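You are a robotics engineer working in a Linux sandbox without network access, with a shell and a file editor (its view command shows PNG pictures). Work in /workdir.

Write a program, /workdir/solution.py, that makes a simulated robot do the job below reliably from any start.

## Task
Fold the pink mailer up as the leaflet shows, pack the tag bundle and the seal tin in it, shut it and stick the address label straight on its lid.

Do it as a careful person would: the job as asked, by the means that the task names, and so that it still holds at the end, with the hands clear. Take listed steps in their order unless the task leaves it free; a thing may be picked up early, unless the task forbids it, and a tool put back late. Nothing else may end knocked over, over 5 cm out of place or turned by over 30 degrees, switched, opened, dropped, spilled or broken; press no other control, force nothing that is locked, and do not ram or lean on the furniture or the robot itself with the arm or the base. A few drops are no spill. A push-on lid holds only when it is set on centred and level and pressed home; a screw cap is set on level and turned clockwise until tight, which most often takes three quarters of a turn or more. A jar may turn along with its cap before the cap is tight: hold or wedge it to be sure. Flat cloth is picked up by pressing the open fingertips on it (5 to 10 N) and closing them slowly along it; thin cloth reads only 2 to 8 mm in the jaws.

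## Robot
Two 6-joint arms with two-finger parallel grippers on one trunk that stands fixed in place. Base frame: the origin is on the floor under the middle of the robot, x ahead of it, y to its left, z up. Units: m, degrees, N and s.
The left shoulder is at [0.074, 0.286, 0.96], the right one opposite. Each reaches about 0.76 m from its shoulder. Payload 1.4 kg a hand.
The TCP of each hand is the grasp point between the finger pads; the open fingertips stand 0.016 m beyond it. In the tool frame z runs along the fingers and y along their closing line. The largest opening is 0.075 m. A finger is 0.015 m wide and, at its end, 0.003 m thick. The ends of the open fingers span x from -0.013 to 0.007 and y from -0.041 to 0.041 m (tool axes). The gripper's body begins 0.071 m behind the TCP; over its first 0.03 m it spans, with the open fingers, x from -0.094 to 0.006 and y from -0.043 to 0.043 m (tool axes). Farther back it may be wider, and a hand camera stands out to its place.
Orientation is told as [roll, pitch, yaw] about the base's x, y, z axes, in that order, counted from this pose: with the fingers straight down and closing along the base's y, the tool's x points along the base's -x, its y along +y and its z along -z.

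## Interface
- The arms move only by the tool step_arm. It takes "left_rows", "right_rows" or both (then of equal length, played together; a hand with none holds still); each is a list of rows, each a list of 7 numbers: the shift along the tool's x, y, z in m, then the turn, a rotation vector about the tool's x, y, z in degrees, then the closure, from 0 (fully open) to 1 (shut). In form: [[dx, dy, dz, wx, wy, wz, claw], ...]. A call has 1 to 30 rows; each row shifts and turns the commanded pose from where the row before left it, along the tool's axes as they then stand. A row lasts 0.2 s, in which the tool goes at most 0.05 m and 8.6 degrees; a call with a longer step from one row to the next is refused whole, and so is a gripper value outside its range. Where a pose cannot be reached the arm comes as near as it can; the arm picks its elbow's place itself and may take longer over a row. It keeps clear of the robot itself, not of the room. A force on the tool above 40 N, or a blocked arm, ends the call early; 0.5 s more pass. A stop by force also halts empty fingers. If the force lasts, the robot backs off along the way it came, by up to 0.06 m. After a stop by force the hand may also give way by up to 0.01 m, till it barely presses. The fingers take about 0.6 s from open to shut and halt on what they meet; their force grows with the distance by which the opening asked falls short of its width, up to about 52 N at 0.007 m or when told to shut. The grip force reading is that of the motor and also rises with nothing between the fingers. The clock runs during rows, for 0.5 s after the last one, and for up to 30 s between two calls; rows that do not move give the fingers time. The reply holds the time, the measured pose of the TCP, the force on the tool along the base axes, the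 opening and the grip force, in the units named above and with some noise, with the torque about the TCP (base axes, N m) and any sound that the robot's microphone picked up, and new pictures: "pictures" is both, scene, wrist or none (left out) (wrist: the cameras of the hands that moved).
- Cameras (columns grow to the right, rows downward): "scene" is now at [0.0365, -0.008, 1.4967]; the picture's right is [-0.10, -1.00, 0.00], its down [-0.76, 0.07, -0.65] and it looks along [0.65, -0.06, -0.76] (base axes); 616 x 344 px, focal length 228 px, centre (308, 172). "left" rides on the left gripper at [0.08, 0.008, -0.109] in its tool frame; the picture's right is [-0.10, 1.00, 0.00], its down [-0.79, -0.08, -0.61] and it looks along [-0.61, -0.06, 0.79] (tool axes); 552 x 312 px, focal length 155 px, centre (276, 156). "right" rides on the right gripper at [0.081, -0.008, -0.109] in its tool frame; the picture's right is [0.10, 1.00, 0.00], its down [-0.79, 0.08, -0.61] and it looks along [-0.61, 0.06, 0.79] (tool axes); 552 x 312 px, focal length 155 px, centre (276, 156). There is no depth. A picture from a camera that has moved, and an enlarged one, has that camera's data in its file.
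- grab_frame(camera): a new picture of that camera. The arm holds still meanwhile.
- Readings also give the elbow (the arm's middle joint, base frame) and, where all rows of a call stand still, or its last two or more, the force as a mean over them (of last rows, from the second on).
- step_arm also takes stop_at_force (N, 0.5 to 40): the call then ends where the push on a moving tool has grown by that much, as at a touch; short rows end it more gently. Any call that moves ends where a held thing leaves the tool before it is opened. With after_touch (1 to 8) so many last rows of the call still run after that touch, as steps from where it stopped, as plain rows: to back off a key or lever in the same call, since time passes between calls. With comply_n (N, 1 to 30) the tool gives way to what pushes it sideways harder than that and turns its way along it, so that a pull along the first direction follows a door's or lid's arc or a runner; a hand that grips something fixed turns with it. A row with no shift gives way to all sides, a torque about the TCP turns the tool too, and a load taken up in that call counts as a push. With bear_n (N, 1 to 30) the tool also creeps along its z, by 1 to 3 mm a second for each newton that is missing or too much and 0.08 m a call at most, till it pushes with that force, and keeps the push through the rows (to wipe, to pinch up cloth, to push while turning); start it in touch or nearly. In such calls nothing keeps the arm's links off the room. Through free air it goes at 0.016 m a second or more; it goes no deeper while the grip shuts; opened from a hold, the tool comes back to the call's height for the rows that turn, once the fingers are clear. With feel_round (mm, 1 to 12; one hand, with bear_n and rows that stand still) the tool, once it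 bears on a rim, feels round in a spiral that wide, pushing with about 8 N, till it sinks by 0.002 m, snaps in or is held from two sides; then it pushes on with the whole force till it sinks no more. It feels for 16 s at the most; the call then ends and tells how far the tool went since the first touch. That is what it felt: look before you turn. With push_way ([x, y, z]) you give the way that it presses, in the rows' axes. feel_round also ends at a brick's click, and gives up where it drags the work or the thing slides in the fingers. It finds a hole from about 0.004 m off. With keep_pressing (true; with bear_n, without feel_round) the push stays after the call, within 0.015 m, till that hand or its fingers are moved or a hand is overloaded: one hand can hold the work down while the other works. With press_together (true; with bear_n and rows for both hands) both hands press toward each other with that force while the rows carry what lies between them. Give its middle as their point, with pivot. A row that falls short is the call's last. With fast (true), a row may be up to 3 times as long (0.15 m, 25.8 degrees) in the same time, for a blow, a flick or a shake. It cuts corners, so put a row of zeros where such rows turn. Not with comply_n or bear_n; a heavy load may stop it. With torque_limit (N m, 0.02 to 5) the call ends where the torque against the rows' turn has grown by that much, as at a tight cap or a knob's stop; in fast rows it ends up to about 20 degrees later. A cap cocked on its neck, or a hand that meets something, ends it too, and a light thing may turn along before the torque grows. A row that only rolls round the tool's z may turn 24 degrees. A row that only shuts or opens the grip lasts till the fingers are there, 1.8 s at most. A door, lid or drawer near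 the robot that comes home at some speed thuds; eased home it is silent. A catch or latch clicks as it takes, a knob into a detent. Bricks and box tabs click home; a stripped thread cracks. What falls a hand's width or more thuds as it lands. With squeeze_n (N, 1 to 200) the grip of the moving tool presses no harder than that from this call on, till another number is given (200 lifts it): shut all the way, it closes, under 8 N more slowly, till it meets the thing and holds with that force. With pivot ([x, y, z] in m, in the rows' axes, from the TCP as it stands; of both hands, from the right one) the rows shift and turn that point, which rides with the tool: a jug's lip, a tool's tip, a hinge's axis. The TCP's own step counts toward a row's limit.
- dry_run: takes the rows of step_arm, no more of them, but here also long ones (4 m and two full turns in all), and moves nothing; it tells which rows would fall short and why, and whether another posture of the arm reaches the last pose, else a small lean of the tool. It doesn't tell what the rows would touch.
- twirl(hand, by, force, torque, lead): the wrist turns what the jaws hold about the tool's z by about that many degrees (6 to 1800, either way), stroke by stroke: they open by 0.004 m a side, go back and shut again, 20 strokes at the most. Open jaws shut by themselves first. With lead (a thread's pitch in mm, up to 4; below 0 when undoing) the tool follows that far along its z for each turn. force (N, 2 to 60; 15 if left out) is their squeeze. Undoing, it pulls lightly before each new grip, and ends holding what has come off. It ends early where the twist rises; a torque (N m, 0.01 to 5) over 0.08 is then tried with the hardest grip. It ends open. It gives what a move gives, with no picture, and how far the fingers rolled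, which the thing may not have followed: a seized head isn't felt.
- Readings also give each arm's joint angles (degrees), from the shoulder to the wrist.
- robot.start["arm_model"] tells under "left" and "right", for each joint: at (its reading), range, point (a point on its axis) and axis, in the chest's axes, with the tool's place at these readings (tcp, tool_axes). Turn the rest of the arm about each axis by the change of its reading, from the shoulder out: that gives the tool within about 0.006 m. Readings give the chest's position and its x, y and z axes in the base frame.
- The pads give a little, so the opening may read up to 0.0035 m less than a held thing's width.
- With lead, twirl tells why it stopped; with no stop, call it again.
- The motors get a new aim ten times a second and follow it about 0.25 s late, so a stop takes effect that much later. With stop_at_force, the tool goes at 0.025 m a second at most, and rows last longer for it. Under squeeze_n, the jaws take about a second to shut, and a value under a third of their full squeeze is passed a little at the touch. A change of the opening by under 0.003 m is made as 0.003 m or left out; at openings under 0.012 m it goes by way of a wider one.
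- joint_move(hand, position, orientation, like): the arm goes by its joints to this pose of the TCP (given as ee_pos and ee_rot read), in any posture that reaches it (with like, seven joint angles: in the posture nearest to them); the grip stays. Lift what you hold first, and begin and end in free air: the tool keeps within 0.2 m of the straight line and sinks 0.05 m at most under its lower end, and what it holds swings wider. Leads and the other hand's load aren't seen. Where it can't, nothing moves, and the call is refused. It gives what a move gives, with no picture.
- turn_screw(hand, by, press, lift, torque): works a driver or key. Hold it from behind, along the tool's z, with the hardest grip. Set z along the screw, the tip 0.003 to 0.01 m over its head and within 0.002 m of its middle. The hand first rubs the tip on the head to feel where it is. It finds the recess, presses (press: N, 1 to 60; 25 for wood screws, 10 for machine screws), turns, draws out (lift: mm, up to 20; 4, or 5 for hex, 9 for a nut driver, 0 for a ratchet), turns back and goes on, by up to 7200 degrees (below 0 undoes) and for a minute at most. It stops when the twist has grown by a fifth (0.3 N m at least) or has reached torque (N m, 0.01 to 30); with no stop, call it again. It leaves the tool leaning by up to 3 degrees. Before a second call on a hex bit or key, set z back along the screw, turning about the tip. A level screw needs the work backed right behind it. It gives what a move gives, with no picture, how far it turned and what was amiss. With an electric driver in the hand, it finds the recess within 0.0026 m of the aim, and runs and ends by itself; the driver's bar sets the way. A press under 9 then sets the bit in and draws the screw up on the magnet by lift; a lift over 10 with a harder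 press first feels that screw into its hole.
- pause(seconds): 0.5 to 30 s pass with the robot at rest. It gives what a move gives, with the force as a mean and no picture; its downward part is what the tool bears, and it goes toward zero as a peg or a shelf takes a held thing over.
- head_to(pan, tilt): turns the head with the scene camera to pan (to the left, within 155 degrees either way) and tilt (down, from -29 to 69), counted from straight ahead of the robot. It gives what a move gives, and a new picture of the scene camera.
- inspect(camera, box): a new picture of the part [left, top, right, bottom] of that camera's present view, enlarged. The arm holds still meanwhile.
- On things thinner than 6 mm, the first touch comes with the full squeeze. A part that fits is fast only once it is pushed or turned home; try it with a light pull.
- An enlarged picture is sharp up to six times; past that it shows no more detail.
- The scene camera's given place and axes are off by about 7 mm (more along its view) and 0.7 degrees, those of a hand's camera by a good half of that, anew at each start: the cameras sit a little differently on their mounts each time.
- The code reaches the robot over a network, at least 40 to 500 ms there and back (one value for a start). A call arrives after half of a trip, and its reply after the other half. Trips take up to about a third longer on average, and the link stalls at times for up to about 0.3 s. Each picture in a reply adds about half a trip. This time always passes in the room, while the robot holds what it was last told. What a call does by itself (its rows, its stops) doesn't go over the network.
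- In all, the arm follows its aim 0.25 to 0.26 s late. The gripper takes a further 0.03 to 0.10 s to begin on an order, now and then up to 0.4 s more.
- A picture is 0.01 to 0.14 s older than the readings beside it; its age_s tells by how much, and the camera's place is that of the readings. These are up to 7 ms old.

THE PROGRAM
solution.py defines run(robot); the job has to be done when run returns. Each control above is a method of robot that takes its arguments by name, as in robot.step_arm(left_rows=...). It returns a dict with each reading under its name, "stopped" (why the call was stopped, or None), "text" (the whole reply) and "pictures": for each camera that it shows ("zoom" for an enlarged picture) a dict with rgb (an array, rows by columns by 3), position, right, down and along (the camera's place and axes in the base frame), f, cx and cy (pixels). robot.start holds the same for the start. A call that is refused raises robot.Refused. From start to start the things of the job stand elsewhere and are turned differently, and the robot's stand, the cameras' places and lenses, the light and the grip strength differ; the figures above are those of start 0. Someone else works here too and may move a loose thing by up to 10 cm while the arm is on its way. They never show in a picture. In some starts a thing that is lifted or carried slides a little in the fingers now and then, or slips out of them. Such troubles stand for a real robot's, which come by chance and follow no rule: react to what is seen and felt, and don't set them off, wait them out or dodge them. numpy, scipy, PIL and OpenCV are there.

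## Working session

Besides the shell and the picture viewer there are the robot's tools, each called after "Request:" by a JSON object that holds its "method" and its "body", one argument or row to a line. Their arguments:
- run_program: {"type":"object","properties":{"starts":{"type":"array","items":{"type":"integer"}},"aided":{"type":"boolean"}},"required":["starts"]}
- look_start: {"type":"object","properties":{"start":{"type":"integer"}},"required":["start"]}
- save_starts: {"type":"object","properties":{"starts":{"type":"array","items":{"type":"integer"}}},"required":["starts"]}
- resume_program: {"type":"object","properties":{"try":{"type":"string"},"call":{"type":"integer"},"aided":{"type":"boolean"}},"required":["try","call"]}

Start 0 reads:
t: 0.0
left_ee_pos: [0.2706, 0.0457, 1.0075]
left_ee_rot: [-0.2, -0.7, -0.3]
left_ft_force: [0.3, 0.2, -0.4]
left_torque: [0.02, 0.0, 0.01]
left_finger_gap: 0.0751
left_grasp_force: 0.0
left_joint angles: [45.2, 19.5, 0.0, 75.3, 84.6, 90.4, 44.9]
left_elbow: [0.136, 0.2231, 1.2092]
right_ee_pos: [0.216, -0.5065, 1.0152]
right_ee_rot: [-1.1, -0.2, -0.2]
right_ft_force: [0.2, 0.3, -0.4]
right_torque: [0.02, 0.06, -0.02]
right_finger_gap: 0.0751
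right_grasp_force: 0.0
right_joint angles: [-45.5, 2.9, 0.0, 93.6, 82.6, 90.6, -45.3]
right_elbow: [0.0831, -0.3239, 1.2241]
chest position: [0.0001, 0.0002, 0.96]
chest axes: [[1.0, -0.0002, 0.0], [0.0002, 1.0, 0.0], [0.0, 0.0, 1.0]]
head pan, tilt: [-5.5, 49.4]
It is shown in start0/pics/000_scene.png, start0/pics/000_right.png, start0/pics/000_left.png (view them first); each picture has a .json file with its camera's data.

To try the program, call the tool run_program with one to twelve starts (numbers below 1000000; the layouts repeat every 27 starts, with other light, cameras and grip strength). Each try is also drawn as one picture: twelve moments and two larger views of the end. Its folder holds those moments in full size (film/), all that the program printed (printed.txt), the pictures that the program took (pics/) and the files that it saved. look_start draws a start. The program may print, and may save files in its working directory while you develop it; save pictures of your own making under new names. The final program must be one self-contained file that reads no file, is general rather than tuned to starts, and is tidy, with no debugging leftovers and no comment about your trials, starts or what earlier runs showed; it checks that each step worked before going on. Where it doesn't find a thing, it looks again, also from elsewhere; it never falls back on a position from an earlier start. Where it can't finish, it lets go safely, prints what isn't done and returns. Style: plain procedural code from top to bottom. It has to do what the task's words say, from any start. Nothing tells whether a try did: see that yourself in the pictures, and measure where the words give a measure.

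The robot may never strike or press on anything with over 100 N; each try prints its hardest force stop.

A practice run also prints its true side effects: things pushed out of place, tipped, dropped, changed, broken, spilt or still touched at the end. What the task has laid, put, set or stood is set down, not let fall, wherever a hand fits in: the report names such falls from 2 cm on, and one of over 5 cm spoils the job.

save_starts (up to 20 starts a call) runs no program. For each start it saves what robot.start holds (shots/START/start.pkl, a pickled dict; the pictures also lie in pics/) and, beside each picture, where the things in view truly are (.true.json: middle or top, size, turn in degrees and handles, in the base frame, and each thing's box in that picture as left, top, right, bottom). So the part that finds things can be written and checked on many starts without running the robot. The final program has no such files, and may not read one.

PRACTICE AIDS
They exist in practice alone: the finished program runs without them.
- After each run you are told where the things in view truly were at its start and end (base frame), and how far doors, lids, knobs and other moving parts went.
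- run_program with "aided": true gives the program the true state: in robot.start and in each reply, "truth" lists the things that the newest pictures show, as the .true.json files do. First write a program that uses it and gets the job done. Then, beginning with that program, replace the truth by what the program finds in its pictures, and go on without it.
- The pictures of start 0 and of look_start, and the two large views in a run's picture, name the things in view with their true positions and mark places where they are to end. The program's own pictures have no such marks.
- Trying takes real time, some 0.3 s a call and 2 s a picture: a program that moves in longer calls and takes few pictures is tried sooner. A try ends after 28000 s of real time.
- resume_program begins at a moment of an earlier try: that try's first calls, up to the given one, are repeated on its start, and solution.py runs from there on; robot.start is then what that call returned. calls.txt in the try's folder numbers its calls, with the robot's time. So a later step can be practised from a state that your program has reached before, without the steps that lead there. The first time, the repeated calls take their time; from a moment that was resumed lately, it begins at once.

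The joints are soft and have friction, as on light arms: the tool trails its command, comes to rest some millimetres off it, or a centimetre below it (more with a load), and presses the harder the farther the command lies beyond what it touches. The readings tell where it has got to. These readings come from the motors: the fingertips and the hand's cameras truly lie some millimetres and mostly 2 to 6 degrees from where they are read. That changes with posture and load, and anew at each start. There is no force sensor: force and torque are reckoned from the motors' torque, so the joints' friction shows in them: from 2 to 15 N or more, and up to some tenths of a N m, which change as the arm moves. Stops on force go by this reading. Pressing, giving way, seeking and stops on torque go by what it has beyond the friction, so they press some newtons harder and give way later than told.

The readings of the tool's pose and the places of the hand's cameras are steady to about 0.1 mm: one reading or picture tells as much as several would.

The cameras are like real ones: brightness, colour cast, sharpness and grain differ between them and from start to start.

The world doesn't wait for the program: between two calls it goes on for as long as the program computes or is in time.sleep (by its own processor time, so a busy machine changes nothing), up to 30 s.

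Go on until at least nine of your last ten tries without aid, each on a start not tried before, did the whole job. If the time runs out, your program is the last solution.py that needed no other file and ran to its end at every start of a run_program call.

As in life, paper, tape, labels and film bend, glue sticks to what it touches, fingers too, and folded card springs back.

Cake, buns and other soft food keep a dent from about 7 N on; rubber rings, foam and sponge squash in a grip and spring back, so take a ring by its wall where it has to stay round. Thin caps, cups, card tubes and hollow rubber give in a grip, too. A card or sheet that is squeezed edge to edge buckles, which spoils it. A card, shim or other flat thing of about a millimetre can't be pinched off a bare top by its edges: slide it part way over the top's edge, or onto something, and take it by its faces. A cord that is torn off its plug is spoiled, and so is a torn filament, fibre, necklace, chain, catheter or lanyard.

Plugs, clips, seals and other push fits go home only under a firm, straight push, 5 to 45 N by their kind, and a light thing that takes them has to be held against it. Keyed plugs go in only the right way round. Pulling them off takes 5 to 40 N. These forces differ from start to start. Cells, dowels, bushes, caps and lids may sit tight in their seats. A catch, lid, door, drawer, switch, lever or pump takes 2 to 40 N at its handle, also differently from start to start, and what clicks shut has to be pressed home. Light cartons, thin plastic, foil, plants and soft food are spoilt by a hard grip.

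```bash
cd /workdir; ls -laR . | head -60; cat start0/pics/*.json; nproc; free -g; python3 -V
```

```text
.:
total 16
drwxr-xr-x  4 agent agent 4096 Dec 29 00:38 .
drwxr-xr-x 22 root  root  4096 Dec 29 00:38 ..
drwxr-xr-x  2 agent agent 4096 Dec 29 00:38 pics
drwxr-xr-x  3 agent agent 4096 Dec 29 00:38 start0

./pics:
total 8
drwxr-xr-x 2 agent agent 4096 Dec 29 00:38 .
drwxr-xr-x 4 agent agent 4096 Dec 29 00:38 ..

./start0:
total 12
drwxr-xr-x 3 agent agent 4096 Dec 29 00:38 .
drwxr-xr-x 4 agent agent 4096 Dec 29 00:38 ..
drwxr-xr-x 2 agent agent 4096 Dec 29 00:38 pics

./start0/pics:
total 1056
drwxr-xr-x 2 agent agent   4096 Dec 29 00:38 .
drwxr-xr-x 3 agent agent   4096 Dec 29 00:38 ..
-rw-r--r-- 1 agent agent    199 Jan  1  1970 000_left.json
-rw-r--r-- 1 agent agent 341474 Jan  1  1970 000_left.png
-rw-r--r-- 1 agent agent    200 Jan  1  1970 000_right.json
-rw-r--r-- 1 agent agent 340060 Jan  1  1970 000_right.png
-rw-r--r-- 1 agent agent    198 Jan  1  1970 000_scene.json
-rw-r--r-- 1 agent agent 371892 Jan  1  1970 000_scene.png
{"position": [0.1892, 0.0548, 1.1167], "right": [0.103, 0.9947, -0.0011], "down": [0.7785, -0.0799, 0.6225], "along": [0.6191, -0.0649, -0.7827], "f": 155.1, "cx": 276.0, "cy": 156.0, "age_s": 0.031}{"position": [0.1352, -0.5121, 1.1232], "right": [-0.0935, 0.9954, -0.0189], "down": [0.7852, 0.0854, 0.6134], "along": [0.6121, 0.0425, -0.7896], "f": 155.1, "cx": 276.0, "cy": 156.0, "age_s": 0.039}{"position": [0.0365, -0.008, 1.4967], "right": [-0.0968, -0.9953, 0.0], "down": [-0.7559, 0.0735, -0.6505], "along": [0.6475, -0.063, -0.7595], "f": 228.2, "cx": 308.0, "cy": 172.0, "age_s": 0.034}2
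               total        used        free      shared  buff/cache   available
Mem:               3           0           3           0           0           3
Swap:              0           0           0
Python 3.13.15
```

View /workdir/start0/pics/000_scene.png

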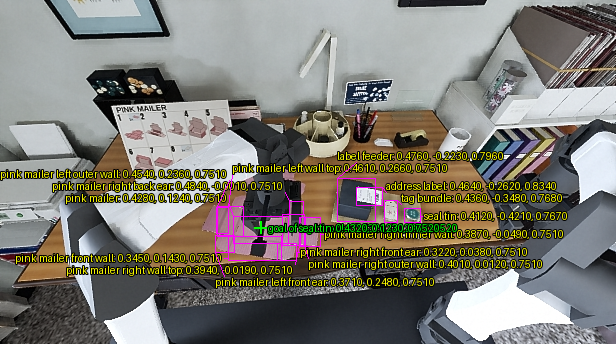

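View /workdir/start0/pics/000_right.png

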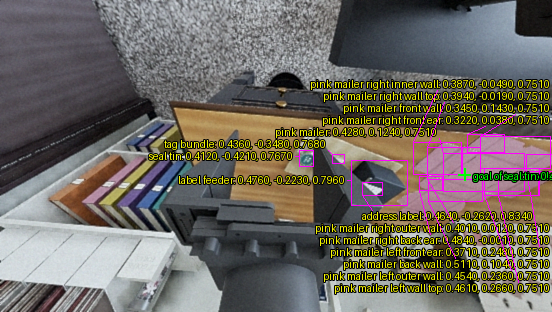

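View /workdir/start0/pics/000_left.png

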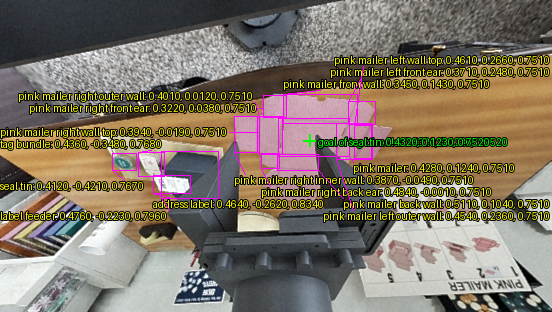

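Request:
{"method": "save_starts", "body": {
  "starts": [0,1,2,3,4,5,6,7,8,9,10,11,12,13,14,15,16,17,18,19]
}}

```text
shots/0: start.pkl, pics/000_scene.true.json, pics/000_right.true.json, pics/000_left.true.json
shots/1: start.pkl, pics/000_scene.true.json, pics/000_right.true.json, pics/000_left.true.json
shots/2: start.pkl, pics/000_scene.true.json, pics/000_right.true.json, pics/000_left.true.json
shots/3: start.pkl, pics/000_scene.true.json, pics/000_right.true.json, pics/000_left.true.json
shots/4: start.pkl, pics/000_scene.true.json, pics/000_right.true.json, pics/000_left.true.json
shots/5: start.pkl, pics/000_scene.true.json, pics/000_right.true.json, pics/000_left.true.json
shots/6: start.pkl, pics/000_scene.true.json, pics/000_right.true.json, pics/000_left.true.json
shots/7: start.pkl, pics/000_scene.true.json, pics/000_right.true.json, pics/000_left.true.json
shots/8: start.pkl, pics/000_scene.true.json, pics/000_right.true.json, pics/000_left.true.json
shots/9: start.pkl, pics/000_scene.true.json, pics/000_right.true.json, pics/000_left.true.json
shots/10: start.pkl, pics/000_scene.true.json, pics/000_right.true.json, pics/000_left.true.json
shots/11: start.pkl, pics/000_scene.true.json, pics/000_right.true.json, pics/000_left.true.json
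shots/12: start.pkl, pics/000_scene.true.json, pics/000_right.true.json, pics/000_left.true.json
shots/13: start.pkl, pics/000_scene.true.json, pics/000_right.true.json, pics/000_left.true.json
shots/14: start.pkl, pics/000_scene.true.json, pics/000_right.true.json, pics/000_left.true.json
shots/15: start.pkl, pics/000_scene.true.json, pics/000_right.true.json, pics/000_left.true.json
shots/16: start.pkl, pics/000_scene.true.json, pics/000_right.true.json, pics/000_left.true.json
shots/17: start.pkl, pics/000_scene.true.json, pics/000_right.true.json, pics/000_left.true.json
shots/18: start.pkl, pics/000_scene.true.json, pics/000_right.true.json, pics/000_left.true.json
shots/19: start.pkl, pics/000_scene.true.json, pics/000_right.true.json, pics/000_left.true.json
```

Request:
{"method": "look_start", "body": {
  "start": 1
}}

```text
t: 0.0
left_ee_pos: [0.3011, 0.136, 0.9771]
left_ee_rot: [-0.4, 0.2, -0.6]
left_ft_force: [-0.2, -0.1, -1.0]
left_torque: [-0.02, 0.0, 0.0]
left_finger_gap: 0.075
left_grasp_force: 0.0
left_joint angles: [29.8, 12.4, 0.0, 91.5, 76.0, 89.6, 29.2]
left_elbow: [0.1271, 0.2622, 1.2179]
right_ee_pos: [0.2651, -0.4563, 0.9732]
right_ee_rot: [-0.9, 0.1, -0.3]
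right_ft_force: [0.5, 0.5, -0.2]
right_torque: [-0.03, 0.03, 0.03]
right_finger_gap: 0.075
right_grasp_force: 0.0
right_joint angles: [-31.7, 4.5, 0.0, 101.4, 73.7, 90.8, -31.4]
right_elbow: [0.0952, -0.321, 1.2229]
chest position: [-0.0001, 0.0001, 0.96]
chest axes: [[1.0, -0.0002, 0.0], [0.0002, 1.0, 0.0], [0.0, 0.0, 1.0]]
head pan, tilt: [4.4, 68.2]
pictures: runs/002_start1/pics/000_scene.png, runs/002_start1/pics/000_right.png, runs/002_start1/pics/000_left.png
```

```bash
cd /workdir; ls shots/0 shots/0/pics; python3 -c "
import json,pickle
for c in ['scene','left','right']:
    d=json.load(open('shots/0/pics/000_%s.true.json'%c))
    print(c, type(d))
    for x in (d if isinstance(d,list) else d.items()): print(x)
s=pickle.load(open('shots/0/start.pkl','rb'))
for k,v in s.items():
    if k!='pictures': print(k,':',v)
"
```

```text
shots/0:
pics
start.pkl

shots/0/pics:
000_left.json
000_left.png
000_left.true.json
000_right.json
000_right.png
000_right.true.json
000_scene.json
000_scene.png
000_scene.true.json
scene <class 'dict'>
('time_s', 0.0)
('things', [{'name': 'pink mailer', 'centre': [0.428, 0.124, 0.751], 'size': [0.171, 0.112, 0.002], 'yaw': -103.0, 'tilt': 0, 'foot_top_z': [0.75, 0.752], 'box': [233, 216, 288, 243]}, {'name': 'tag bundle', 'centre': [0.436, -0.348, 0.768], 'size': [0.076, 0.042, 0.017], 'yaw': -18.0, 'tilt': 0, 'foot_top_z': [0.759, 0.776], 'box': [384, 200, 397, 222]}, {'name': 'pink mailer inside', 'top': [0.432, 0.123, 0.752], 'size': [0.132, 0.086], 'yaw': -103.0}, {'name': 'seal tin', 'centre': [0.412, -0.421, 0.767], 'size': [0.05, 0.05, 0.017], 'yaw': -18.0, 'tilt': 0, 'foot_top_z': [0.759, 0.776], 'box': [404, 208, 420, 222]}, {'name': 'address label', 'centre': [0.464, -0.262, 0.834], 'size': [0.06, 0.085, 0.0], 'yaw': -18.0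, 'tilt': 0, 'foot_top_z': [0.833, 0.835], 'box': [356, 187, 382, 205]}, {'name': 'pink mailer right front ear', 'centre': [0.322, 0.038, 0.751], 'handles': [[0.321, 0.018, 0.751]], 'moves': 'turns', 'axis': [-0.97, 0.23, 0.0], 'pivot': [0.325, 0.062, 0.751], 'now': -0.0, 'shut_open': [90.0, 0.0], 'box': [277, 243, 296, 260]}, {'name': 'pink mailer front wall', 'centre': [0.345, 0.143, 0.751], 'moves': 'turns', 'axis': [0.23, 0.97, 0.0], 'pivot': [0.373, 0.137, 0.751], 'now': 0.0, 'shut_open': [90.0, 0.0], 'box': [228, 236, 281, 260]}, {'name': 'pink mailer right outer wall', 'centre': [0.401, 0.012, 0.751], 'moves': 'turns', 'axis': [-0.97, 0.23, 0.0], 'pivot': [0.408, 0.04, 0.751], 'now': -0.0, 'shut_open': [90.0, 0.0], 'box': [282, 214, 304, 245]}, {'name': 'pink mailer right wall top', 'centre': [0.394, -0.019, 0.751], 'moves': 'turns', 'axis': [-0.97, 0.23, 0.0], 'pivot': [0.395, -0.016, 0.751], 'now': 0.0, 'shut_open': [90.0, 0.0], 'box': [299, 217, 305, 245]}, {'name': 'pink mailer right inner wall', 'centre': [0.387, -0.049, 0.751], 'handles': [[0.382, -0.069, 0.751]], 'moves': 'turns', 'axis': [-0.97, 0.23, 0.0], 'pivot': [0.394, -0.021, 0.751], 'now': 0.0, 'shut_open': [90.0, 0.0], 'box': [300, 217, 320, 246]}, {'name': 'pink mailer right back ear', 'centre': [0.484, -0.001, 0.751], 'handles': [[0.476, -0.019, 0.751]], 'moves': 'turns', 'axis': [-0.97, 0.23, 0.0], 'pivot': [0.492, 0.023, 0.751], 'now': 0.0, 'shut_open': [90.0, 0.0], 'box': [289, 201, 303, 214]}, {'name': 'pink mailer left front ear', 'centre': [0.371, 0.248, 0.751], 'handles': [[0.38, 0.266, 0.751]], 'moves': 'turns', 'axis': [0.97, -0.23, 0.0], 'pivot': [0.364, 0.224, 0.751], 'now': -0.0, 'shut_open': [90.0, 0.0], 'box': [215, 235, 234, 252]}, {'name': 'pink mailer back wall', 'centre': [0.511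, 0.104, 0.751], 'moves': 'turns', 'axis': [-0.23, -0.97, 0.0], 'pivot': [0.482, 0.111, 0.751], 'now': -0.0, 'shut_open': [90.0, 0.0]}, {'name': 'pink mailer left outer wall', 'centre': [0.454, 0.236, 0.751], 'moves': 'turns', 'axis': [0.97, -0.23, 0.0], 'pivot': [0.447, 0.207, 0.751], 'now': -0.0, 'shut_open': [90.0, 0.0], 'box': [217, 206, 243, 236]}, {'name': 'pink mailer left wall top', 'centre': [0.461, 0.266, 0.751], 'moves': 'turns', 'axis': [0.97, -0.23, 0.0], 'pivot': [0.461, 0.264, 0.751], 'now': 0.0, 'shut_open': [90.0, 0.0], 'box': [216, 207, 228, 233]}, {'name': 'label feeder', 'centre': [0.476, -0.223, 0.796], 'size': [0.12, 0.118, 0.075], 'yaw': -18.0, 'tilt': 0, 'foot_top_z': [0.759, 0.834], 'box': [337, 178, 375, 221]}])
left <class 'dict'>
('time_s', 0.0)
('things', [{'name': 'pink mailer', 'centre': [0.428, 0.124, 0.751], 'size': [0.171, 0.112, 0.002], 'yaw': -103.0, 'tilt': 0, 'foot_top_z': [0.75, 0.752], 'box': [278, 118, 349, 156]}, {'name': 'tag bundle', 'centre': [0.436, -0.348, 0.768], 'size': [0.076, 0.042, 0.017], 'yaw': -18.0, 'tilt': 0, 'foot_top_z': [0.759, 0.776], 'box': [138, 152, 164, 176]}, {'name': 'pink mailer inside', 'top': [0.432, 0.123, 0.752], 'size': [0.132, 0.086], 'yaw': -103.0}, {'name': 'seal tin', 'centre': [0.412, -0.421, 0.767], 'size': [0.05, 0.05, 0.017], 'yaw': -18.0, 'tilt': 0, 'foot_top_z': [0.759, 0.776], 'box': [112, 153, 136, 170]}, {'name': 'address label', 'centre': [0.464, -0.262, 0.834], 'size': [0.06, 0.085, 0.0], 'yaw': -18.0, 'tilt': 0, 'foot_top_z': [0.833, 0.835], 'box': [153, 175, 190, 193]}, {'name': 'pink mailer right front ear', 'centre': [0.322, 0.038, 0.751], 'handles': [[0.321, 0.018, 0.751]], 'moves': 'turns', 'axis': [-0.97, 0.23, 0.0], 'pivot': [0.325, 0.062, 0.751], 'now': -0.0, 'shut_open': [90.0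, 0.0], 'box': [263, 95, 286, 117]}, {'name': 'pink mailer front wall', 'centre': [0.345, 0.143, 0.751], 'moves': 'turns', 'axis': [0.23, 0.97, 0.0], 'pivot': [0.373, 0.137, 0.751], 'now': 0.0, 'shut_open': [90.0, 0.0], 'box': [283, 94, 357, 123]}, {'name': 'pink mailer right outer wall', 'centre': [0.401, 0.012, 0.751], 'moves': 'turns', 'axis': [-0.97, 0.23, 0.0], 'pivot': [0.408, 0.04, 0.751], 'now': -0.0, 'shut_open': [90.0, 0.0], 'box': [259, 116, 282, 154]}, {'name': 'pink mailer right wall top', 'centre': [0.394, -0.019, 0.751], 'moves': 'turns', 'axis': [-0.97, 0.23, 0.0], 'pivot': [0.395, -0.016, 0.751], 'now': 0.0, 'shut_open': [90.0, 0.0], 'box': [257, 117, 259, 152]}, {'name': 'pink mailer right inner wall', 'centre': [0.387, -0.049, 0.751], 'handles': [[0.382, -0.069, 0.751]], 'moves': 'turns', 'axis': [-0.97, 0.23, 0.0], 'pivot': [0.394, -0.021, 0.751], 'now': 0.0, 'shut_open': [90.0, 0.0], 'box': [234, 116, 257, 152]}, {'name': 'pink mailer right back ear', 'centre': [0.484, -0.001, 0.751], 'handles': [[0.476, -0.019, 0.751]], 'moves': 'turns', 'axis': [-0.97, 0.23, 0.0], 'pivot': [0.492, 0.023, 0.751], 'now': 0.0, 'shut_open': [90.0, 0.0], 'box': [261, 153, 279, 168]}, {'name': 'pink mailer left front ear', 'centre': [0.371, 0.248, 0.751], 'handles': [[0.38, 0.266, 0.751]], 'moves': 'turns', 'axis': [0.97, -0.23, 0.0], 'pivot': [0.364, 0.224, 0.751], 'now': -0.0, 'shut_open': [90.0, 0.0], 'box': [348, 101, 375, 124]}, {'name': 'pink mailer back wall', 'centre': [0.511, 0.104, 0.751], 'moves': 'turns', 'axis': [-0.23, -0.97, 0.0], 'pivot': [0.482, 0.111, 0.751], 'now': -0.0, 'shut_open': [90.0, 0.0], 'box': [277, 154, 318, 170]}, {'name': 'pink mailer left outer wall', 'centre': [0.454, 0.236, 0.751], 'moves': 'turns', 'axis': [0.97, -0.23, 0.0], 'pivot':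 [0.447, 0.207, 0.751], 'now': -0.0, 'shut_open': [90.0, 0.0], 'box': [336, 123, 371, 159]}, {'name': 'pink mailer left wall top', 'centre': [0.461, 0.266, 0.751], 'moves': 'turns', 'axis': [0.97, -0.23, 0.0], 'pivot': [0.461, 0.264, 0.751], 'now': 0.0, 'shut_open': [90.0, 0.0], 'box': [354, 125, 372, 158]}, {'name': 'label feeder', 'centre': [0.476, -0.223, 0.796], 'size': [0.12, 0.118, 0.075], 'yaw': -18.0, 'tilt': 0, 'foot_top_z': [0.759, 0.834], 'box': [161, 151, 218, 198]}])
right <class 'dict'>
('time_s', 0.0)
('things', [{'name': 'pink mailer', 'centre': [0.428, 0.124, 0.751], 'size': [0.171, 0.112, 0.002], 'yaw': -103.0, 'tilt': 0, 'foot_top_z': [0.75, 0.752], 'box': [443, 153, 524, 191]}, {'name': 'tag bundle', 'centre': [0.436, -0.348, 0.768], 'size': [0.076, 0.042, 0.017], 'yaw': -18.0, 'tilt': 0, 'foot_top_z': [0.759, 0.776], 'box': [332, 154, 344, 163]}, {'name': 'pink mailer inside', 'top': [0.432, 0.123, 0.752], 'size': [0.132, 0.086], 'yaw': -103.0}, {'name': 'seal tin', 'centre': [0.412, -0.421, 0.767], 'size': [0.05, 0.05, 0.017], 'yaw': -18.0, 'tilt': 0, 'foot_top_z': [0.759, 0.776], 'box': [299, 150, 313, 166]}, {'name': 'address label', 'centre': [0.464, -0.262, 0.834], 'size': [0.06, 0.085, 0.0], 'yaw': -18.0, 'tilt': 0, 'foot_top_z': [0.833, 0.835], 'box': [362, 182, 382, 195]}, {'name': 'pink mailer right front ear', 'centre': [0.322, 0.038, 0.751], 'handles': [[0.321, 0.018, 0.751]], 'moves': 'turns', 'axis': [-0.97, 0.23, 0.0], 'pivot': [0.325, 0.062, 0.751], 'now': -0.0, 'shut_open': [90.0, 0.0], 'box': [467, 134, 504, 152]}, {'name': 'pink mailer front wall', 'centre': [0.345, 0.143, 0.751], 'moves': 'turns', 'axis': [0.23, 0.97, 0.0], 'pivot': [0.373, 0.137, 0.751], 'now': 0.0, 'shut_open': [90.0, 0.0], 'box': [480, 136, 550, 168]}, {'name':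 'pink mailer right outer wall', 'centre': [0.401, 0.012, 0.751], 'moves': 'turns', 'axis': [-0.97, 0.23, 0.0], 'pivot': [0.408, 0.04, 0.751], 'now': -0.0, 'shut_open': [90.0, 0.0], 'box': [427, 147, 480, 179]}, {'name': 'pink mailer right wall top', 'centre': [0.394, -0.019, 0.751], 'moves': 'turns', 'axis': [-0.97, 0.23, 0.0], 'pivot': [0.395, -0.016, 0.751], 'now': 0.0, 'shut_open': [90.0, 0.0], 'box': [427, 147, 462, 174]}, {'name': 'pink mailer right inner wall', 'centre': [0.387, -0.049, 0.751], 'handles': [[0.382, -0.069, 0.751]], 'moves': 'turns', 'axis': [-0.97, 0.23, 0.0], 'pivot': [0.394, -0.021, 0.751], 'now': 0.0, 'shut_open': [90.0, 0.0], 'box': [413, 142, 461, 174]}, {'name': 'pink mailer right back ear', 'centre': [0.484, -0.001, 0.751], 'handles': [[0.476, -0.019, 0.751]], 'moves': 'turns', 'axis': [-0.97, 0.23, 0.0], 'pivot': [0.492, 0.023, 0.751], 'now': 0.0, 'shut_open': [90.0, 0.0], 'box': [419, 176, 442, 190]}, {'name': 'pink mailer left front ear', 'centre': [0.371, 0.248, 0.751], 'handles': [[0.38, 0.266, 0.751]], 'moves': 'turns', 'axis': [0.97, -0.23, 0.0], 'pivot': [0.364, 0.224, 0.751], 'now': -0.0, 'shut_open': [90.0, 0.0], 'box': [526, 154, 552, 171]}, {'name': 'pink mailer back wall', 'centre': [0.511, 0.104, 0.751], 'moves': 'turns', 'axis': [-0.23, -0.97, 0.0], 'pivot': [0.482, 0.111, 0.751], 'now': -0.0, 'shut_open': [90.0, 0.0], 'box': [428, 179, 482, 201]}, {'name': 'pink mailer left outer wall', 'centre': [0.454, 0.236, 0.751], 'moves': 'turns', 'axis': [0.97, -0.23, 0.0], 'pivot': [0.447, 0.207, 0.751], 'now': -0.0, 'shut_open': [90.0, 0.0], 'box': [484, 168, 539, 195]}, {'name': 'pink mailer left wall top', 'centre': [0.461, 0.266, 0.751], 'moves': 'turns', 'axis': [0.97, -0.23, 0.0], 'pivot': [0.461, 0.264, 0.751], 'now': 0.0, 'shut_open':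 [90.0, 0.0], 'box': [498, 174, 538, 195]}, {'name': 'label feeder', 'centre': [0.476, -0.223, 0.796], 'size': [0.12, 0.118, 0.075], 'yaw': -18.0, 'tilt': 0, 'foot_top_z': [0.759, 0.834], 'box': [351, 160, 407, 205]}])
stopped : None
text : t: 0.0
left_ee_pos: [0.2706, 0.0457, 1.0075]
left_ee_rot: [-0.2, -0.7, -0.3]
left_ft_force: [0.3, 0.2, -0.4]
left_torque: [0.02, 0.0, 0.01]
left_finger_gap: 0.0751
left_grasp_force: 0.0
left_joint angles: [45.2, 19.5, 0.0, 75.3, 84.6, 90.4, 44.9]
left_elbow: [0.136, 0.2231, 1.2092]
right_ee_pos: [0.216, -0.5065, 1.0152]
right_ee_rot: [-1.1, -0.2, -0.2]
right_ft_force: [0.2, 0.3, -0.4]
right_torque: [0.02, 0.06, -0.02]
right_finger_gap: 0.0751
right_grasp_force: 0.0
right_joint angles: [-45.5, 2.9, 0.0, 93.6, 82.6, 90.6, -45.3]
right_elbow: [0.0831, -0.3239, 1.2241]
chest position: [0.0001, 0.0002, 0.96]
chest axes: [[1.0, -0.0002, 0.0], [0.0002, 1.0, 0.0], [0.0, 0.0, 1.0]]
head pan, tilt: [-5.5, 49.4]
t : 0.0
left_ee_pos : [0.2706, 0.0457, 1.0075]
left_ee_rot : [-0.2, -0.7, -0.3]
left_ft_force : [0.3, 0.2, -0.4]
left_torque : [0.02, 0.0, 0.01]
left_finger_gap : 0.0751
left_grasp_force : 0.0
left_joint angles : [45.2, 19.5, 0.0, 75.3, 84.6, 90.4, 44.9]
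left_elbow : [0.136, 0.2231, 1.2092]
right_ee_pos : [0.216, -0.5065, 1.0152]
right_ee_rot : [-1.1, -0.2, -0.2]
right_ft_force : [0.2, 0.3, -0.4]
right_torque : [0.02, 0.06, -0.02]
right_finger_gap : 0.0751
right_grasp_force : 0.0
right_joint angles : [-45.5, 2.9, 0.0, 93.6, 82.6, 90.6, -45.3]
right_elbow : [0.0831, -0.3239, 1.2241]
chest position : [0.0001, 0.0002, 0.96]
chest axes : [[1.0, -0.0002, 0.0], [0.0002, 1.0, 0.0], [0.0, 0.0, 1.0]]
head pan, tilt : [-5.5, 49.4]
arm_model : {'left': {'at': [45.15, 19.5, 0.0, 75.26, 84.61, 90.39, 44.85], 'range': [[-148.0, 173.0], [-88.0, 118.0], [0.0, 0.0], [2.0, 175.0], [-88.0, 88.0], [2.0, 178.0], [-118.0, 118.0]], 'point': [[0.06, 0.3, -0.0409], [0.0741, 0.2858, 0.0], [0.0741, 0.2858, 0.0], [0.1362, 0.2233, 0.2489], [0.3119, 0.0467, 0.2883], [0.3404, 0.0181, 0.2147], [0.313, 0.046, 0.179]], 'axis': [[0.0, 0.0, -1.0], [0.709, 0.7052, 0.0], [0.0, 0.0, 0.0], [0.709, 0.7052, 0.0], [0.709, 0.7052, 0.0], [0.7052, -0.709, 0.011], [-0.0126, 0.003, 0.9999]], 'slides': [False, False, False, False, False, False, False], 'tcp': [0.2706, 0.0459, 0.0475], 'tool_axes': [[-0.9999, 0.0052, -0.0126], [0.0052, 1.0, -0.0029], [0.0126, -0.003, -0.9999]]}, 'right': {'at': [-45.54, 2.88, 0.0, 93.63, 82.58, 90.65, -45.35], 'range': [[-148.0, 173.0], [-88.0, 118.0], [0.0, 0.0], [2.0, 175.0], [-88.0, 88.0], [2.0, 178.0], [-118.0, 118.0]], 'point': [[0.06, -0.3, -0.0409], [0.074, -0.3143, 0.0], [0.074, -0.3143, 0.0], [0.0833, -0.3237, 0.2637], [0.2586, -0.5024, 0.2955], [0.287, -0.5314, 0.2221], [0.2595, -0.5039, 0.1862]], 'axis': [[0.0, 0.0, 1.0], [0.7138, 0.7004, 0.0], [0.0, 0.0, 0.0], [0.7138, 0.7004, 0.0], [0.7138, 0.7004, 0.0], [-0.7003, 0.7137, -0.0159], [0.003, -0.0192, -0.9998]], 'slides': [False, False, False, False, False, False, False], 'tcp':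 [0.2159, -0.5063, 0.0551], 'tool_axes': [[-1.0, 0.0035, -0.0031], [0.0036, 0.9998, -0.0192], [0.003, -0.0192, -0.9998]]}}
```

View /workdir/runs/002_start1/pics/000_scene.png

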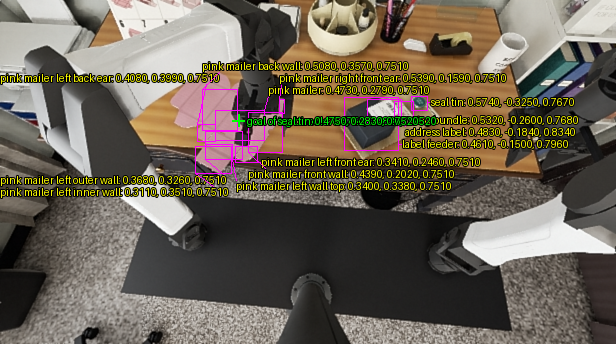

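Request:
{"method": "save_starts", "body": {
  "starts": [20,21,22,23,24,25,26,27,28]
}}

```text
shots/20: start.pkl, pics/000_scene.true.json, pics/000_right.true.json, pics/000_left.true.json
shots/21: start.pkl, pics/000_scene.true.json, pics/000_right.true.json, pics/000_left.true.json
shots/22: start.pkl, pics/000_scene.true.json, pics/000_right.true.json, pics/000_left.true.json
shots/23: start.pkl, pics/000_scene.true.json, pics/000_right.true.json, pics/000_left.true.json
shots/24: start.pkl, pics/000_scene.true.json, pics/000_right.true.json, pics/000_left.true.json
shots/25: start.pkl, pics/000_scene.true.json, pics/000_right.true.json, pics/000_left.true.json
shots/26: start.pkl, pics/000_scene.true.json, pics/000_right.true.json, pics/000_left.true.json
shots/27: start.pkl, pics/000_scene.true.json, pics/000_right.true.json, pics/000_left.true.json
shots/28: start.pkl, pics/000_scene.true.json, pics/000_right.true.json, pics/000_left.true.json
```

```bash
cd /workdir; cat > /tmp/l.py <<'E'
import json,pickle,os
for i in range(29):
    if not os.path.exists(f'shots/{i}'): continue
    T={}
    for c in ['scene','left','right']:
        for t in json.load(open(f'shots/{i}/pics/000_{c}.true.json'))['things']: T[t['name']]=t
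    s=pickle.load(open(f'shots/{i}/start.pkl','rb'))
    print(i, s['chest position'],s['head pan, tilt'], s['left_ee_pos'], s['right_ee_pos'])
    for n in ['pink mailer','tag bundle','seal tin','address label','label feeder']:
        t=T.get(n)
        if t: print('    ',n,t['centre'],t['size'],t['yaw'])
    print('    ',[n for n in T if not n.startswith('pink') and n not in ['tag bundle','seal tin','address label','label feeder']])
E
python3 /tmp/l.py
```

```text
0 [0.0001, 0.0002, 0.96] [-5.5, 49.4] [0.2706, 0.0457, 1.0075] [0.216, -0.5065, 1.0152]
     pink mailer [0.428, 0.124, 0.751] [0.171, 0.112, 0.002] -103.0
     tag bundle [0.436, -0.348, 0.768] [0.076, 0.042, 0.017] -18.0
     seal tin [0.412, -0.421, 0.767] [0.05, 0.05, 0.017] -18.0
     address label [0.464, -0.262, 0.834] [0.06, 0.085, 0.0] -18.0
     label feeder [0.476, -0.223, 0.796] [0.12, 0.118, 0.075] -18.0
     []
1 [-0.0001, 0.0001, 0.96] [4.4, 68.2] [0.3011, 0.136, 0.9771] [0.2651, -0.4563, 0.9732]
     pink mailer [0.473, 0.279, 0.751] [0.171, 0.112, 0.002] -24.0
     tag bundle [0.532, -0.26, 0.768] [0.076, 0.042, 0.017] 33.0
     seal tin [0.574, -0.325, 0.767] [0.05, 0.05, 0.017] 33.0
     address label [0.483, -0.184, 0.834] [0.06, 0.085, 0.0] 33.0
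     label feeder [0.461, -0.15, 0.796] [0.12, 0.118, 0.075] 33.0
     []
2 [0.0001, 0.0002, 0.96] [-11.0, 54.8] [0.2709, 0.0446, 0.9772] [0.2269, -0.5003, 0.975]
     pink mailer [0.4, 0.095, 0.751] [0.171, 0.112, 0.002] -115.0
     tag bundle [0.546, -0.283, 0.768] [0.076, 0.042, 0.017] 75.0
     seal tin [0.621, -0.303, 0.767] [0.05, 0.05, 0.017] 75.0
     address label [0.459, -0.259, 0.834] [0.06, 0.085, 0.0] 75.0
     []
3 [0.0001, -0.0001, 0.96] [0.2, 62.9] [0.3046, 0.1322, 0.9765] [0.3129, -0.1142, 0.9766]
     pink mailer [0.44, 0.185, 0.751] [0.171, 0.112, 0.002] -89.0
     tag bundle [0.405, -0.216, 0.768] [0.076, 0.042, 0.017] -165.0
     seal tin [0.386, -0.141, 0.767] [0.05, 0.05, 0.017] -165.0
     address label [0.428, -0.303, 0.834] [0.06, 0.085, 0.0] -165.0
     label feeder [0.439, -0.342, 0.796] [0.12, 0.118, 0.075] -165.0
     ['swap goods board']
4 [0.0, -0.0, 0.96] [8.2, 56.0] [0.2997, 0.1442, 0.9764] [0.2695, -0.451, 1.0164]
     pink mailer [0.462, 0.206, 0.751] [0.171, 0.112, 0.002] -123.0
     tag bundle [0.636, -0.149, 0.768] [0.076, 0.042, 0.017] 81.0
     seal tin [0.712, -0.161, 0.767] [0.05, 0.05, 0.017] 81.0
     address label [0.546, -0.135, 0.834] [0.06, 0.085, 0.0] 81.0
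     []
5 [0.0001, -0.0001, 0.96] [3.7, 58.7] [0.2556, 0.0923, 0.9987] [0.2488, -0.4816, 1.0083]
     pink mailer [0.468, 0.205, 0.751] [0.171, 0.112, 0.002] -88.0
     tag bundle [0.563, -0.299, 0.768] [0.076, 0.042, 0.017] 19.0
     seal tin [0.589, -0.372, 0.767] [0.05, 0.05, 0.017] 19.0
     address label [0.533, -0.214, 0.834] [0.06, 0.085, 0.0] 19.0
     label feeder [0.52, -0.176, 0.796] [0.12, 0.118, 0.075] 19.0
     []
6 [0.0001, 0.0001, 0.9599] [7.5, 56.0] [0.3362, 0.2, 0.9767] [0.283, -0.4351, 0.9748]
     pink mailer [0.457, 0.295, 0.751] [0.171, 0.112, 0.002] -67.0
     tag bundle [0.627, -0.156, 0.768] [0.076, 0.042, 0.017] 38.0
     seal tin [0.675, -0.216, 0.767] [0.05, 0.05, 0.017] 38.0
     address label [0.572, -0.084, 0.834] [0.06, 0.085, 0.0] 38.0
     []
7 [0.0003, 0.0, 0.9599] [20.0, 48.7] [0.3412, 0.2001, 0.9766] [0.2795, -0.439, 0.9736]
     pink mailer [0.415, 0.256, 0.751] [0.171, 0.112, 0.002] -106.0
     tag bundle [0.506, -0.145, 0.768] [0.076, 0.042, 0.017] -171.0
     seal tin [0.495, -0.069, 0.767] [0.05, 0.05, 0.017] -171.0
     address label [0.52, -0.235, 0.834] [0.06, 0.085, 0.0] -171.0
     []
8 [-0.0, 0.0001, 0.9599] [-6.5, 61.1] [0.302, 0.1412, 0.977] [0.2639, -0.4598, 1.0274]
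     pink mailer [0.343, 0.175, 0.751] [0.171, 0.112, 0.002] -96.0
     tag bundle [0.485, -0.161, 0.768] [0.076, 0.042, 0.017] -178.0
     seal tin [0.483, -0.084, 0.767] [0.05, 0.05, 0.017] -178.0
     address label [0.488, -0.251, 0.834] [0.06, 0.085, 0.0] -178.0
     []
9 [0.0002, -0.0001, 0.9599] [-16.8, 68.0] [0.2642, 0.0652, 0.9771] [0.2278, -0.5, 0.9744]
     pink mailer [0.466, 0.095, 0.751] [0.171, 0.112, 0.002] -59.0
     tag bundle [0.529, -0.296, 0.768] [0.076, 0.042, 0.017] 29.0
     seal tin [0.567, -0.363, 0.767] [0.05, 0.05, 0.017] 29.0
     address label [0.485, -0.217, 0.834] [0.06, 0.085, 0.0] 29.0
     label feeder [0.465, -0.181, 0.796] [0.12, 0.118, 0.075] 29.0
     []
10 [0.0, -0.0001, 0.9601] [12.0, 62.2] [0.2503, 0.1086, 1.0254] [0.3176, -0.1041, 0.9765]
     pink mailer [0.363, 0.185, 0.751] [0.171, 0.112, 0.002] -104.0
     tag bundle [0.446, -0.17, 0.768] [0.076, 0.042, 0.017] -106.0
     seal tin [0.372, -0.149, 0.767] [0.05, 0.05, 0.017] -106.0
     address label [0.533, -0.194, 0.834] [0.06, 0.085, 0.0] -106.0
     label feeder [0.572, -0.205, 0.796] [0.12, 0.118, 0.075] -106.0
     ['swap goods board']
11 [-0.0001, 0.0, 0.96] [-2.6, 52.9] [0.266, 0.0594, 0.9776] [0.2941, -0.158, 0.9765]
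     pink mailer [0.455, 0.035, 0.751] [0.171, 0.112, 0.002] -88.0
     tag bundle [0.707, -0.144, 0.769] [0.076, 0.042, 0.017] -179.0
     seal tin [0.706, -0.067, 0.769] [0.05, 0.05, 0.017] -179.0
     []
12 [0.0, -0.0001, 0.9599] [-10.2, 63.3] [0.2675, 0.0604, 1.0019] [0.331, -0.2143, 0.9764]
     pink mailer [0.377, 0.214, 0.751] [0.171, 0.112, 0.002] -128.0
     tag bundle [0.427, -0.334, 0.768] [0.076, 0.042, 0.017] 19.0
     seal tin [0.451, -0.407, 0.767] [0.05, 0.05, 0.017] 19.0
     address label [0.398, -0.248, 0.834] [0.06, 0.085, 0.0] 19.0
     label feeder [0.385, -0.21, 0.796] [0.12, 0.118, 0.075] 19.0
     ['swap goods board']
13 [-0.0, -0.0001, 0.9602] [-3.5, 58.6] [0.2629, 0.0733, 0.9774] [0.2552, -0.4752, 1.0126]
     pink mailer [0.398, 0.198, 0.751] [0.171, 0.112, 0.002] -128.0
     tag bundle [0.602, -0.255, 0.768] [0.076, 0.042, 0.017] 5.0
     seal tin [0.609, -0.332, 0.767] [0.05, 0.05, 0.017] 5.0
     address label [0.594, -0.165, 0.834] [0.06, 0.085, 0.0] 5.0
     []
14 [0.0002, -0.0002, 0.9599] [-11.6, 56.8] [0.2639, 0.0687, 0.9762] [0.3577, -0.2426, 0.9751]
     pink mailer [0.464, 0.089, 0.751] [0.171, 0.112, 0.002] -75.0
     tag bundle [0.464, -0.236, 0.768] [0.076, 0.042, 0.017] -75.0
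     seal tin [0.389, -0.255, 0.767] [0.05, 0.05, 0.017] -75.0
     address label [0.551, -0.213, 0.834] [0.06, 0.085, 0.0] -75.0
     label feeder [0.591, -0.203, 0.796] [0.12, 0.118, 0.075] -75.0
     ['swap goods board']
15 [0.0, 0.0001, 0.9599] [0.8, 61.1] [0.2606, 0.0779, 1.0058] [0.2442, -0.4848, 0.9743]
     pink mailer [0.342, 0.173, 0.751] [0.171, 0.112, 0.002] -91.0
     tag bundle [0.515, -0.269, 0.768] [0.076, 0.042, 0.017] 47.0
     seal tin [0.571, -0.322, 0.767] [0.05, 0.05, 0.017] 47.0
     address label [0.448, -0.208, 0.834] [0.06, 0.085, 0.0] 47.0
     []
16 [-0.0001, 0.0, 0.9599] [-15.6, 59.7] [0.2667, 0.0546, 0.9774] [0.2333, -0.4939, 0.9753]
     pink mailer [0.445, 0.118, 0.751] [0.171, 0.112, 0.002] -119.0
     tag bundle [0.495, -0.273, 0.768] [0.076, 0.042, 0.017] 144.0
     seal tin [0.54, -0.211, 0.767] [0.05, 0.05, 0.017] 144.0
     address label [0.442, -0.347, 0.834] [0.06, 0.085, 0.0] 144.0
     label feeder [0.419, -0.38, 0.796] [0.12, 0.118, 0.075] 144.0
     ['swap goods board']
17 [-0.0001, 0.0001, 0.9601] [-9.3, 57.2] [0.2672, 0.0536, 0.9776] [0.229, -0.4999, 0.9749]
     pink mailer [0.377, 0.166, 0.751] [0.171, 0.112, 0.002] -164.0
     tag bundle [0.535, -0.347, 0.768] [0.076, 0.042, 0.017] -12.0
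     seal tin [0.519, -0.422, 0.767] [0.05, 0.05, 0.017] -12.0
     address label [0.554, -0.258, 0.834] [0.06, 0.085, 0.0] -12.0
     []
18 [0.0001, 0.0, 0.96] [-12.6, 59.3] [0.2723, -0.0107, 0.9787] [0.2763, -0.2816, 0.9759]
     pink mailer [0.355, 0.01, 0.751] [0.171, 0.112, 0.002] -105.0
     tag bundle [0.552, -0.371, 0.768] [0.076, 0.042, 0.017] -24.0
     seal tin [0.521, -0.442, 0.767] [0.05, 0.05, 0.017] -24.0
     address label [0.589, -0.289, 0.834] [0.06, 0.085, 0.0] -24.0
     []
19 [0.0, -0.0, 0.9599] [4.2, 47.6] [0.3116, 0.1159, 0.9772] [0.2636, -0.4648, 0.9999]
     pink mailer [0.473, 0.228, 0.751] [0.171, 0.112, 0.002] -83.0
     tag bundle [0.532, -0.232, 0.768] [0.076, 0.042, 0.017] 8.0
     seal tin [0.543, -0.309, 0.767] [0.05, 0.05, 0.017] 8.0
     address label [0.52, -0.143, 0.834] [0.06, 0.085, 0.0] 8.0
     label feeder [0.514, -0.103, 0.796] [0.12, 0.118, 0.075] 8.0
     []
20 [-0.0002, -0.0001, 0.9601] [1.2, 63.5] [0.2646, 0.0648, 0.9774] [0.2375, -0.4904, 0.9744]
     pink mailer [0.333, 0.152, 0.751] [0.171, 0.112, 0.002] -107.0
     tag bundle [0.469, -0.272, 0.768] [0.076, 0.042, 0.017] 53.0
     seal tin [0.53, -0.318, 0.767] [0.05, 0.05, 0.017] 53.0
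     address label [0.397, -0.218, 0.834] [0.06, 0.085, 0.0] 53.0
     []
21 [0.0002, -0.0, 0.9601] [3.1, 54.4] [0.2823, 0.1812, 1.0014] [0.2804, -0.4347, 0.9724]
     pink mailer [0.441, 0.218, 0.751] [0.171, 0.112, 0.002] -87.0
     tag bundle [0.645, -0.075, 0.768] [0.076, 0.042, 0.017] 109.0
     seal tin [0.718, -0.05, 0.767] [0.05, 0.05, 0.017] 109.0
     address label [0.559, -0.104, 0.834] [0.06, 0.085, 0.0] 109.0
     []
22 [-0.0003, 0.0, 0.9601] [-0.1, 57.5] [0.332, 0.2076, 0.9771] [0.278, -0.4445, 0.9735]
     pink mailer [0.442, 0.269, 0.751] [0.171, 0.112, 0.002] -21.0
     tag bundle [0.648, -0.17, 0.768] [0.076, 0.042, 0.017] 20.0
     seal tin [0.675, -0.242, 0.767] [0.05, 0.05, 0.017] 20.0
     address label [0.617, -0.085, 0.834] [0.06, 0.085, 0.0] 20.0
     []
23 [-0.0, 0.0001, 0.9601] [-7.4, 56.6] [0.2998, 0.1389, 0.9776] [0.2592, -0.4718, 1.0016]
     pink mailer [0.474, 0.174, 0.751] [0.171, 0.112, 0.002] -103.0
     tag bundle [0.588, -0.21, 0.768] [0.076, 0.042, 0.017] 122.0
     seal tin [0.653, -0.169, 0.767] [0.05, 0.05, 0.017] 122.0
     address label [0.511, -0.257, 0.834] [0.06, 0.085, 0.0] 122.0
     label feeder [0.476, -0.278, 0.796] [0.12, 0.118, 0.075] 122.0
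     []
24 [-0.0001, 0.0001, 0.9599] [8.9, 55.8] [0.3031, 0.1329, 0.9772] [0.3024, -0.1393, 0.9762]
     pink mailer [0.443, 0.227, 0.751] [0.171, 0.112, 0.002] -105.0
     tag bundle [0.67, -0.143, 0.768] [0.076, 0.042, 0.017] 163.0
     seal tin [0.693, -0.069, 0.767] [0.05, 0.05, 0.017] 163.0
     address label [0.644, -0.229, 0.834] [0.06, 0.085, 0.0] 163.0
     []
25 [0.0001, 0.0001, 0.96] [-11.6, 59.3] [0.2657, 0.0596, 0.9775] [0.2387, -0.4935, 0.9753]
     pink mailer [0.433, 0.135, 0.751] [0.171, 0.112, 0.002] -70.0
     tag bundle [0.457, -0.258, 0.768] [0.076, 0.042, 0.017] -177.0
     seal tin [0.454, -0.181, 0.767] [0.05, 0.05, 0.017] -177.0
     address label [0.461, -0.349, 0.834] [0.06, 0.085, 0.0] -177.0
     label feeder [0.463, -0.389, 0.796] [0.12, 0.118, 0.075] -177.0
     []
26 [0.0, -0.0, 0.9602] [11.3, 56.4] [0.32, 0.1011, 0.9764] [0.2366, -0.4915, 0.9729]
     pink mailer [0.504, 0.099, 0.751] [0.171, 0.112, 0.002] 4.0
     tag bundle [0.648, -0.276, 0.768] [0.076, 0.042, 0.017] 87.0
     seal tin [0.725, -0.28, 0.767] [0.05, 0.05, 0.017] 87.0
     address label [0.558, -0.27, 0.834] [0.06, 0.085, 0.0] 87.0
     []
27 [0.0001, 0.0001, 0.9601] [-19.2, 61.2] [0.2708, 0.046, 0.9774] [0.3115, -0.2895, 0.9764]
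     pink mailer [0.428, 0.124, 0.751] [0.171, 0.112, 0.002] -103.0
     tag bundle [0.436, -0.348, 0.768] [0.076, 0.042, 0.017] -18.0
     seal tin [0.412, -0.421, 0.767] [0.05, 0.05, 0.017] -18.0
     address label [0.464, -0.262, 0.834] [0.06, 0.085, 0.0] -18.0
     label feeder [0.476, -0.223, 0.796] [0.12, 0.118, 0.075] -18.0
     ['swap goods board']
28 [-0.0002, -0.0001, 0.96] [-1.2, 58.6] [0.3669, 0.2082, 0.9764] [0.2678, -0.4592, 0.974]
     pink mailer [0.473, 0.279, 0.751] [0.171, 0.112, 0.002] -24.0
     tag bundle [0.532, -0.26, 0.768] [0.076, 0.042, 0.017] 33.0
     seal tin [0.574, -0.325, 0.767] [0.05, 0.05, 0.017] 33.0
     address label [0.483, -0.184, 0.834] [0.06, 0.085, 0.0] 33.0
     []
```

```bash
cd /workdir; cat > solution.py <<'E'
import numpy as np, pickle
from PIL import Image
def run(robot):
    print([k for k in dir(robot) if not k.startswith('_')])
    print(robot.start.keys())
    r=robot.joint_move(hand='left',position=[0.2,0.55,1.05],orientation=[0,0,0]); print(r['text']); print(r.keys())
    r=robot.joint_move(hand='right',position=[0.2,-0.55,1.05],orientation=[0,0,0]); print(r['text'])
    r=robot.head_to(pan=0,tilt=50); print(r['text'])
    for t in r['truth']: print(t)
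    p=r['pictures']['scene']
    def proj(X):
        d=np.array(X)-p['position']; z=d@np.array(p['along'])
        return p['cx']+p['f']*(d@np.array(p['right']))/z, p['cy']+p['f']*(d@np.array(p['down']))/z
    T={t['name']:t for t in r['truth']}
    def z(X,w):
        u,v=proj(X); h=w*344/616
        b=[int(max(0,u-w)),int(max(0,v-h)),int(min(616,u+w)),int(min(344,v+h))]
        q=robot.inspect(camera='scene',box=b); print(b,q['text'],{k:(v.shape if k=='rgb' else v) for k,v in q['pictures']['zoom'].items()})
    z([0.47,0.12,0.75],90)
    z(T['address label']['centre'],52)
    z(T['tag bundle']['centre'],52)
    for b in ([110,95,250,175],[110,95,180,135],[165,95,235,135],[110,125,180,165],[165,125,235,165]):
        robot.inspect(camera='scene',box=b)
E
```

```text
(no output)
```

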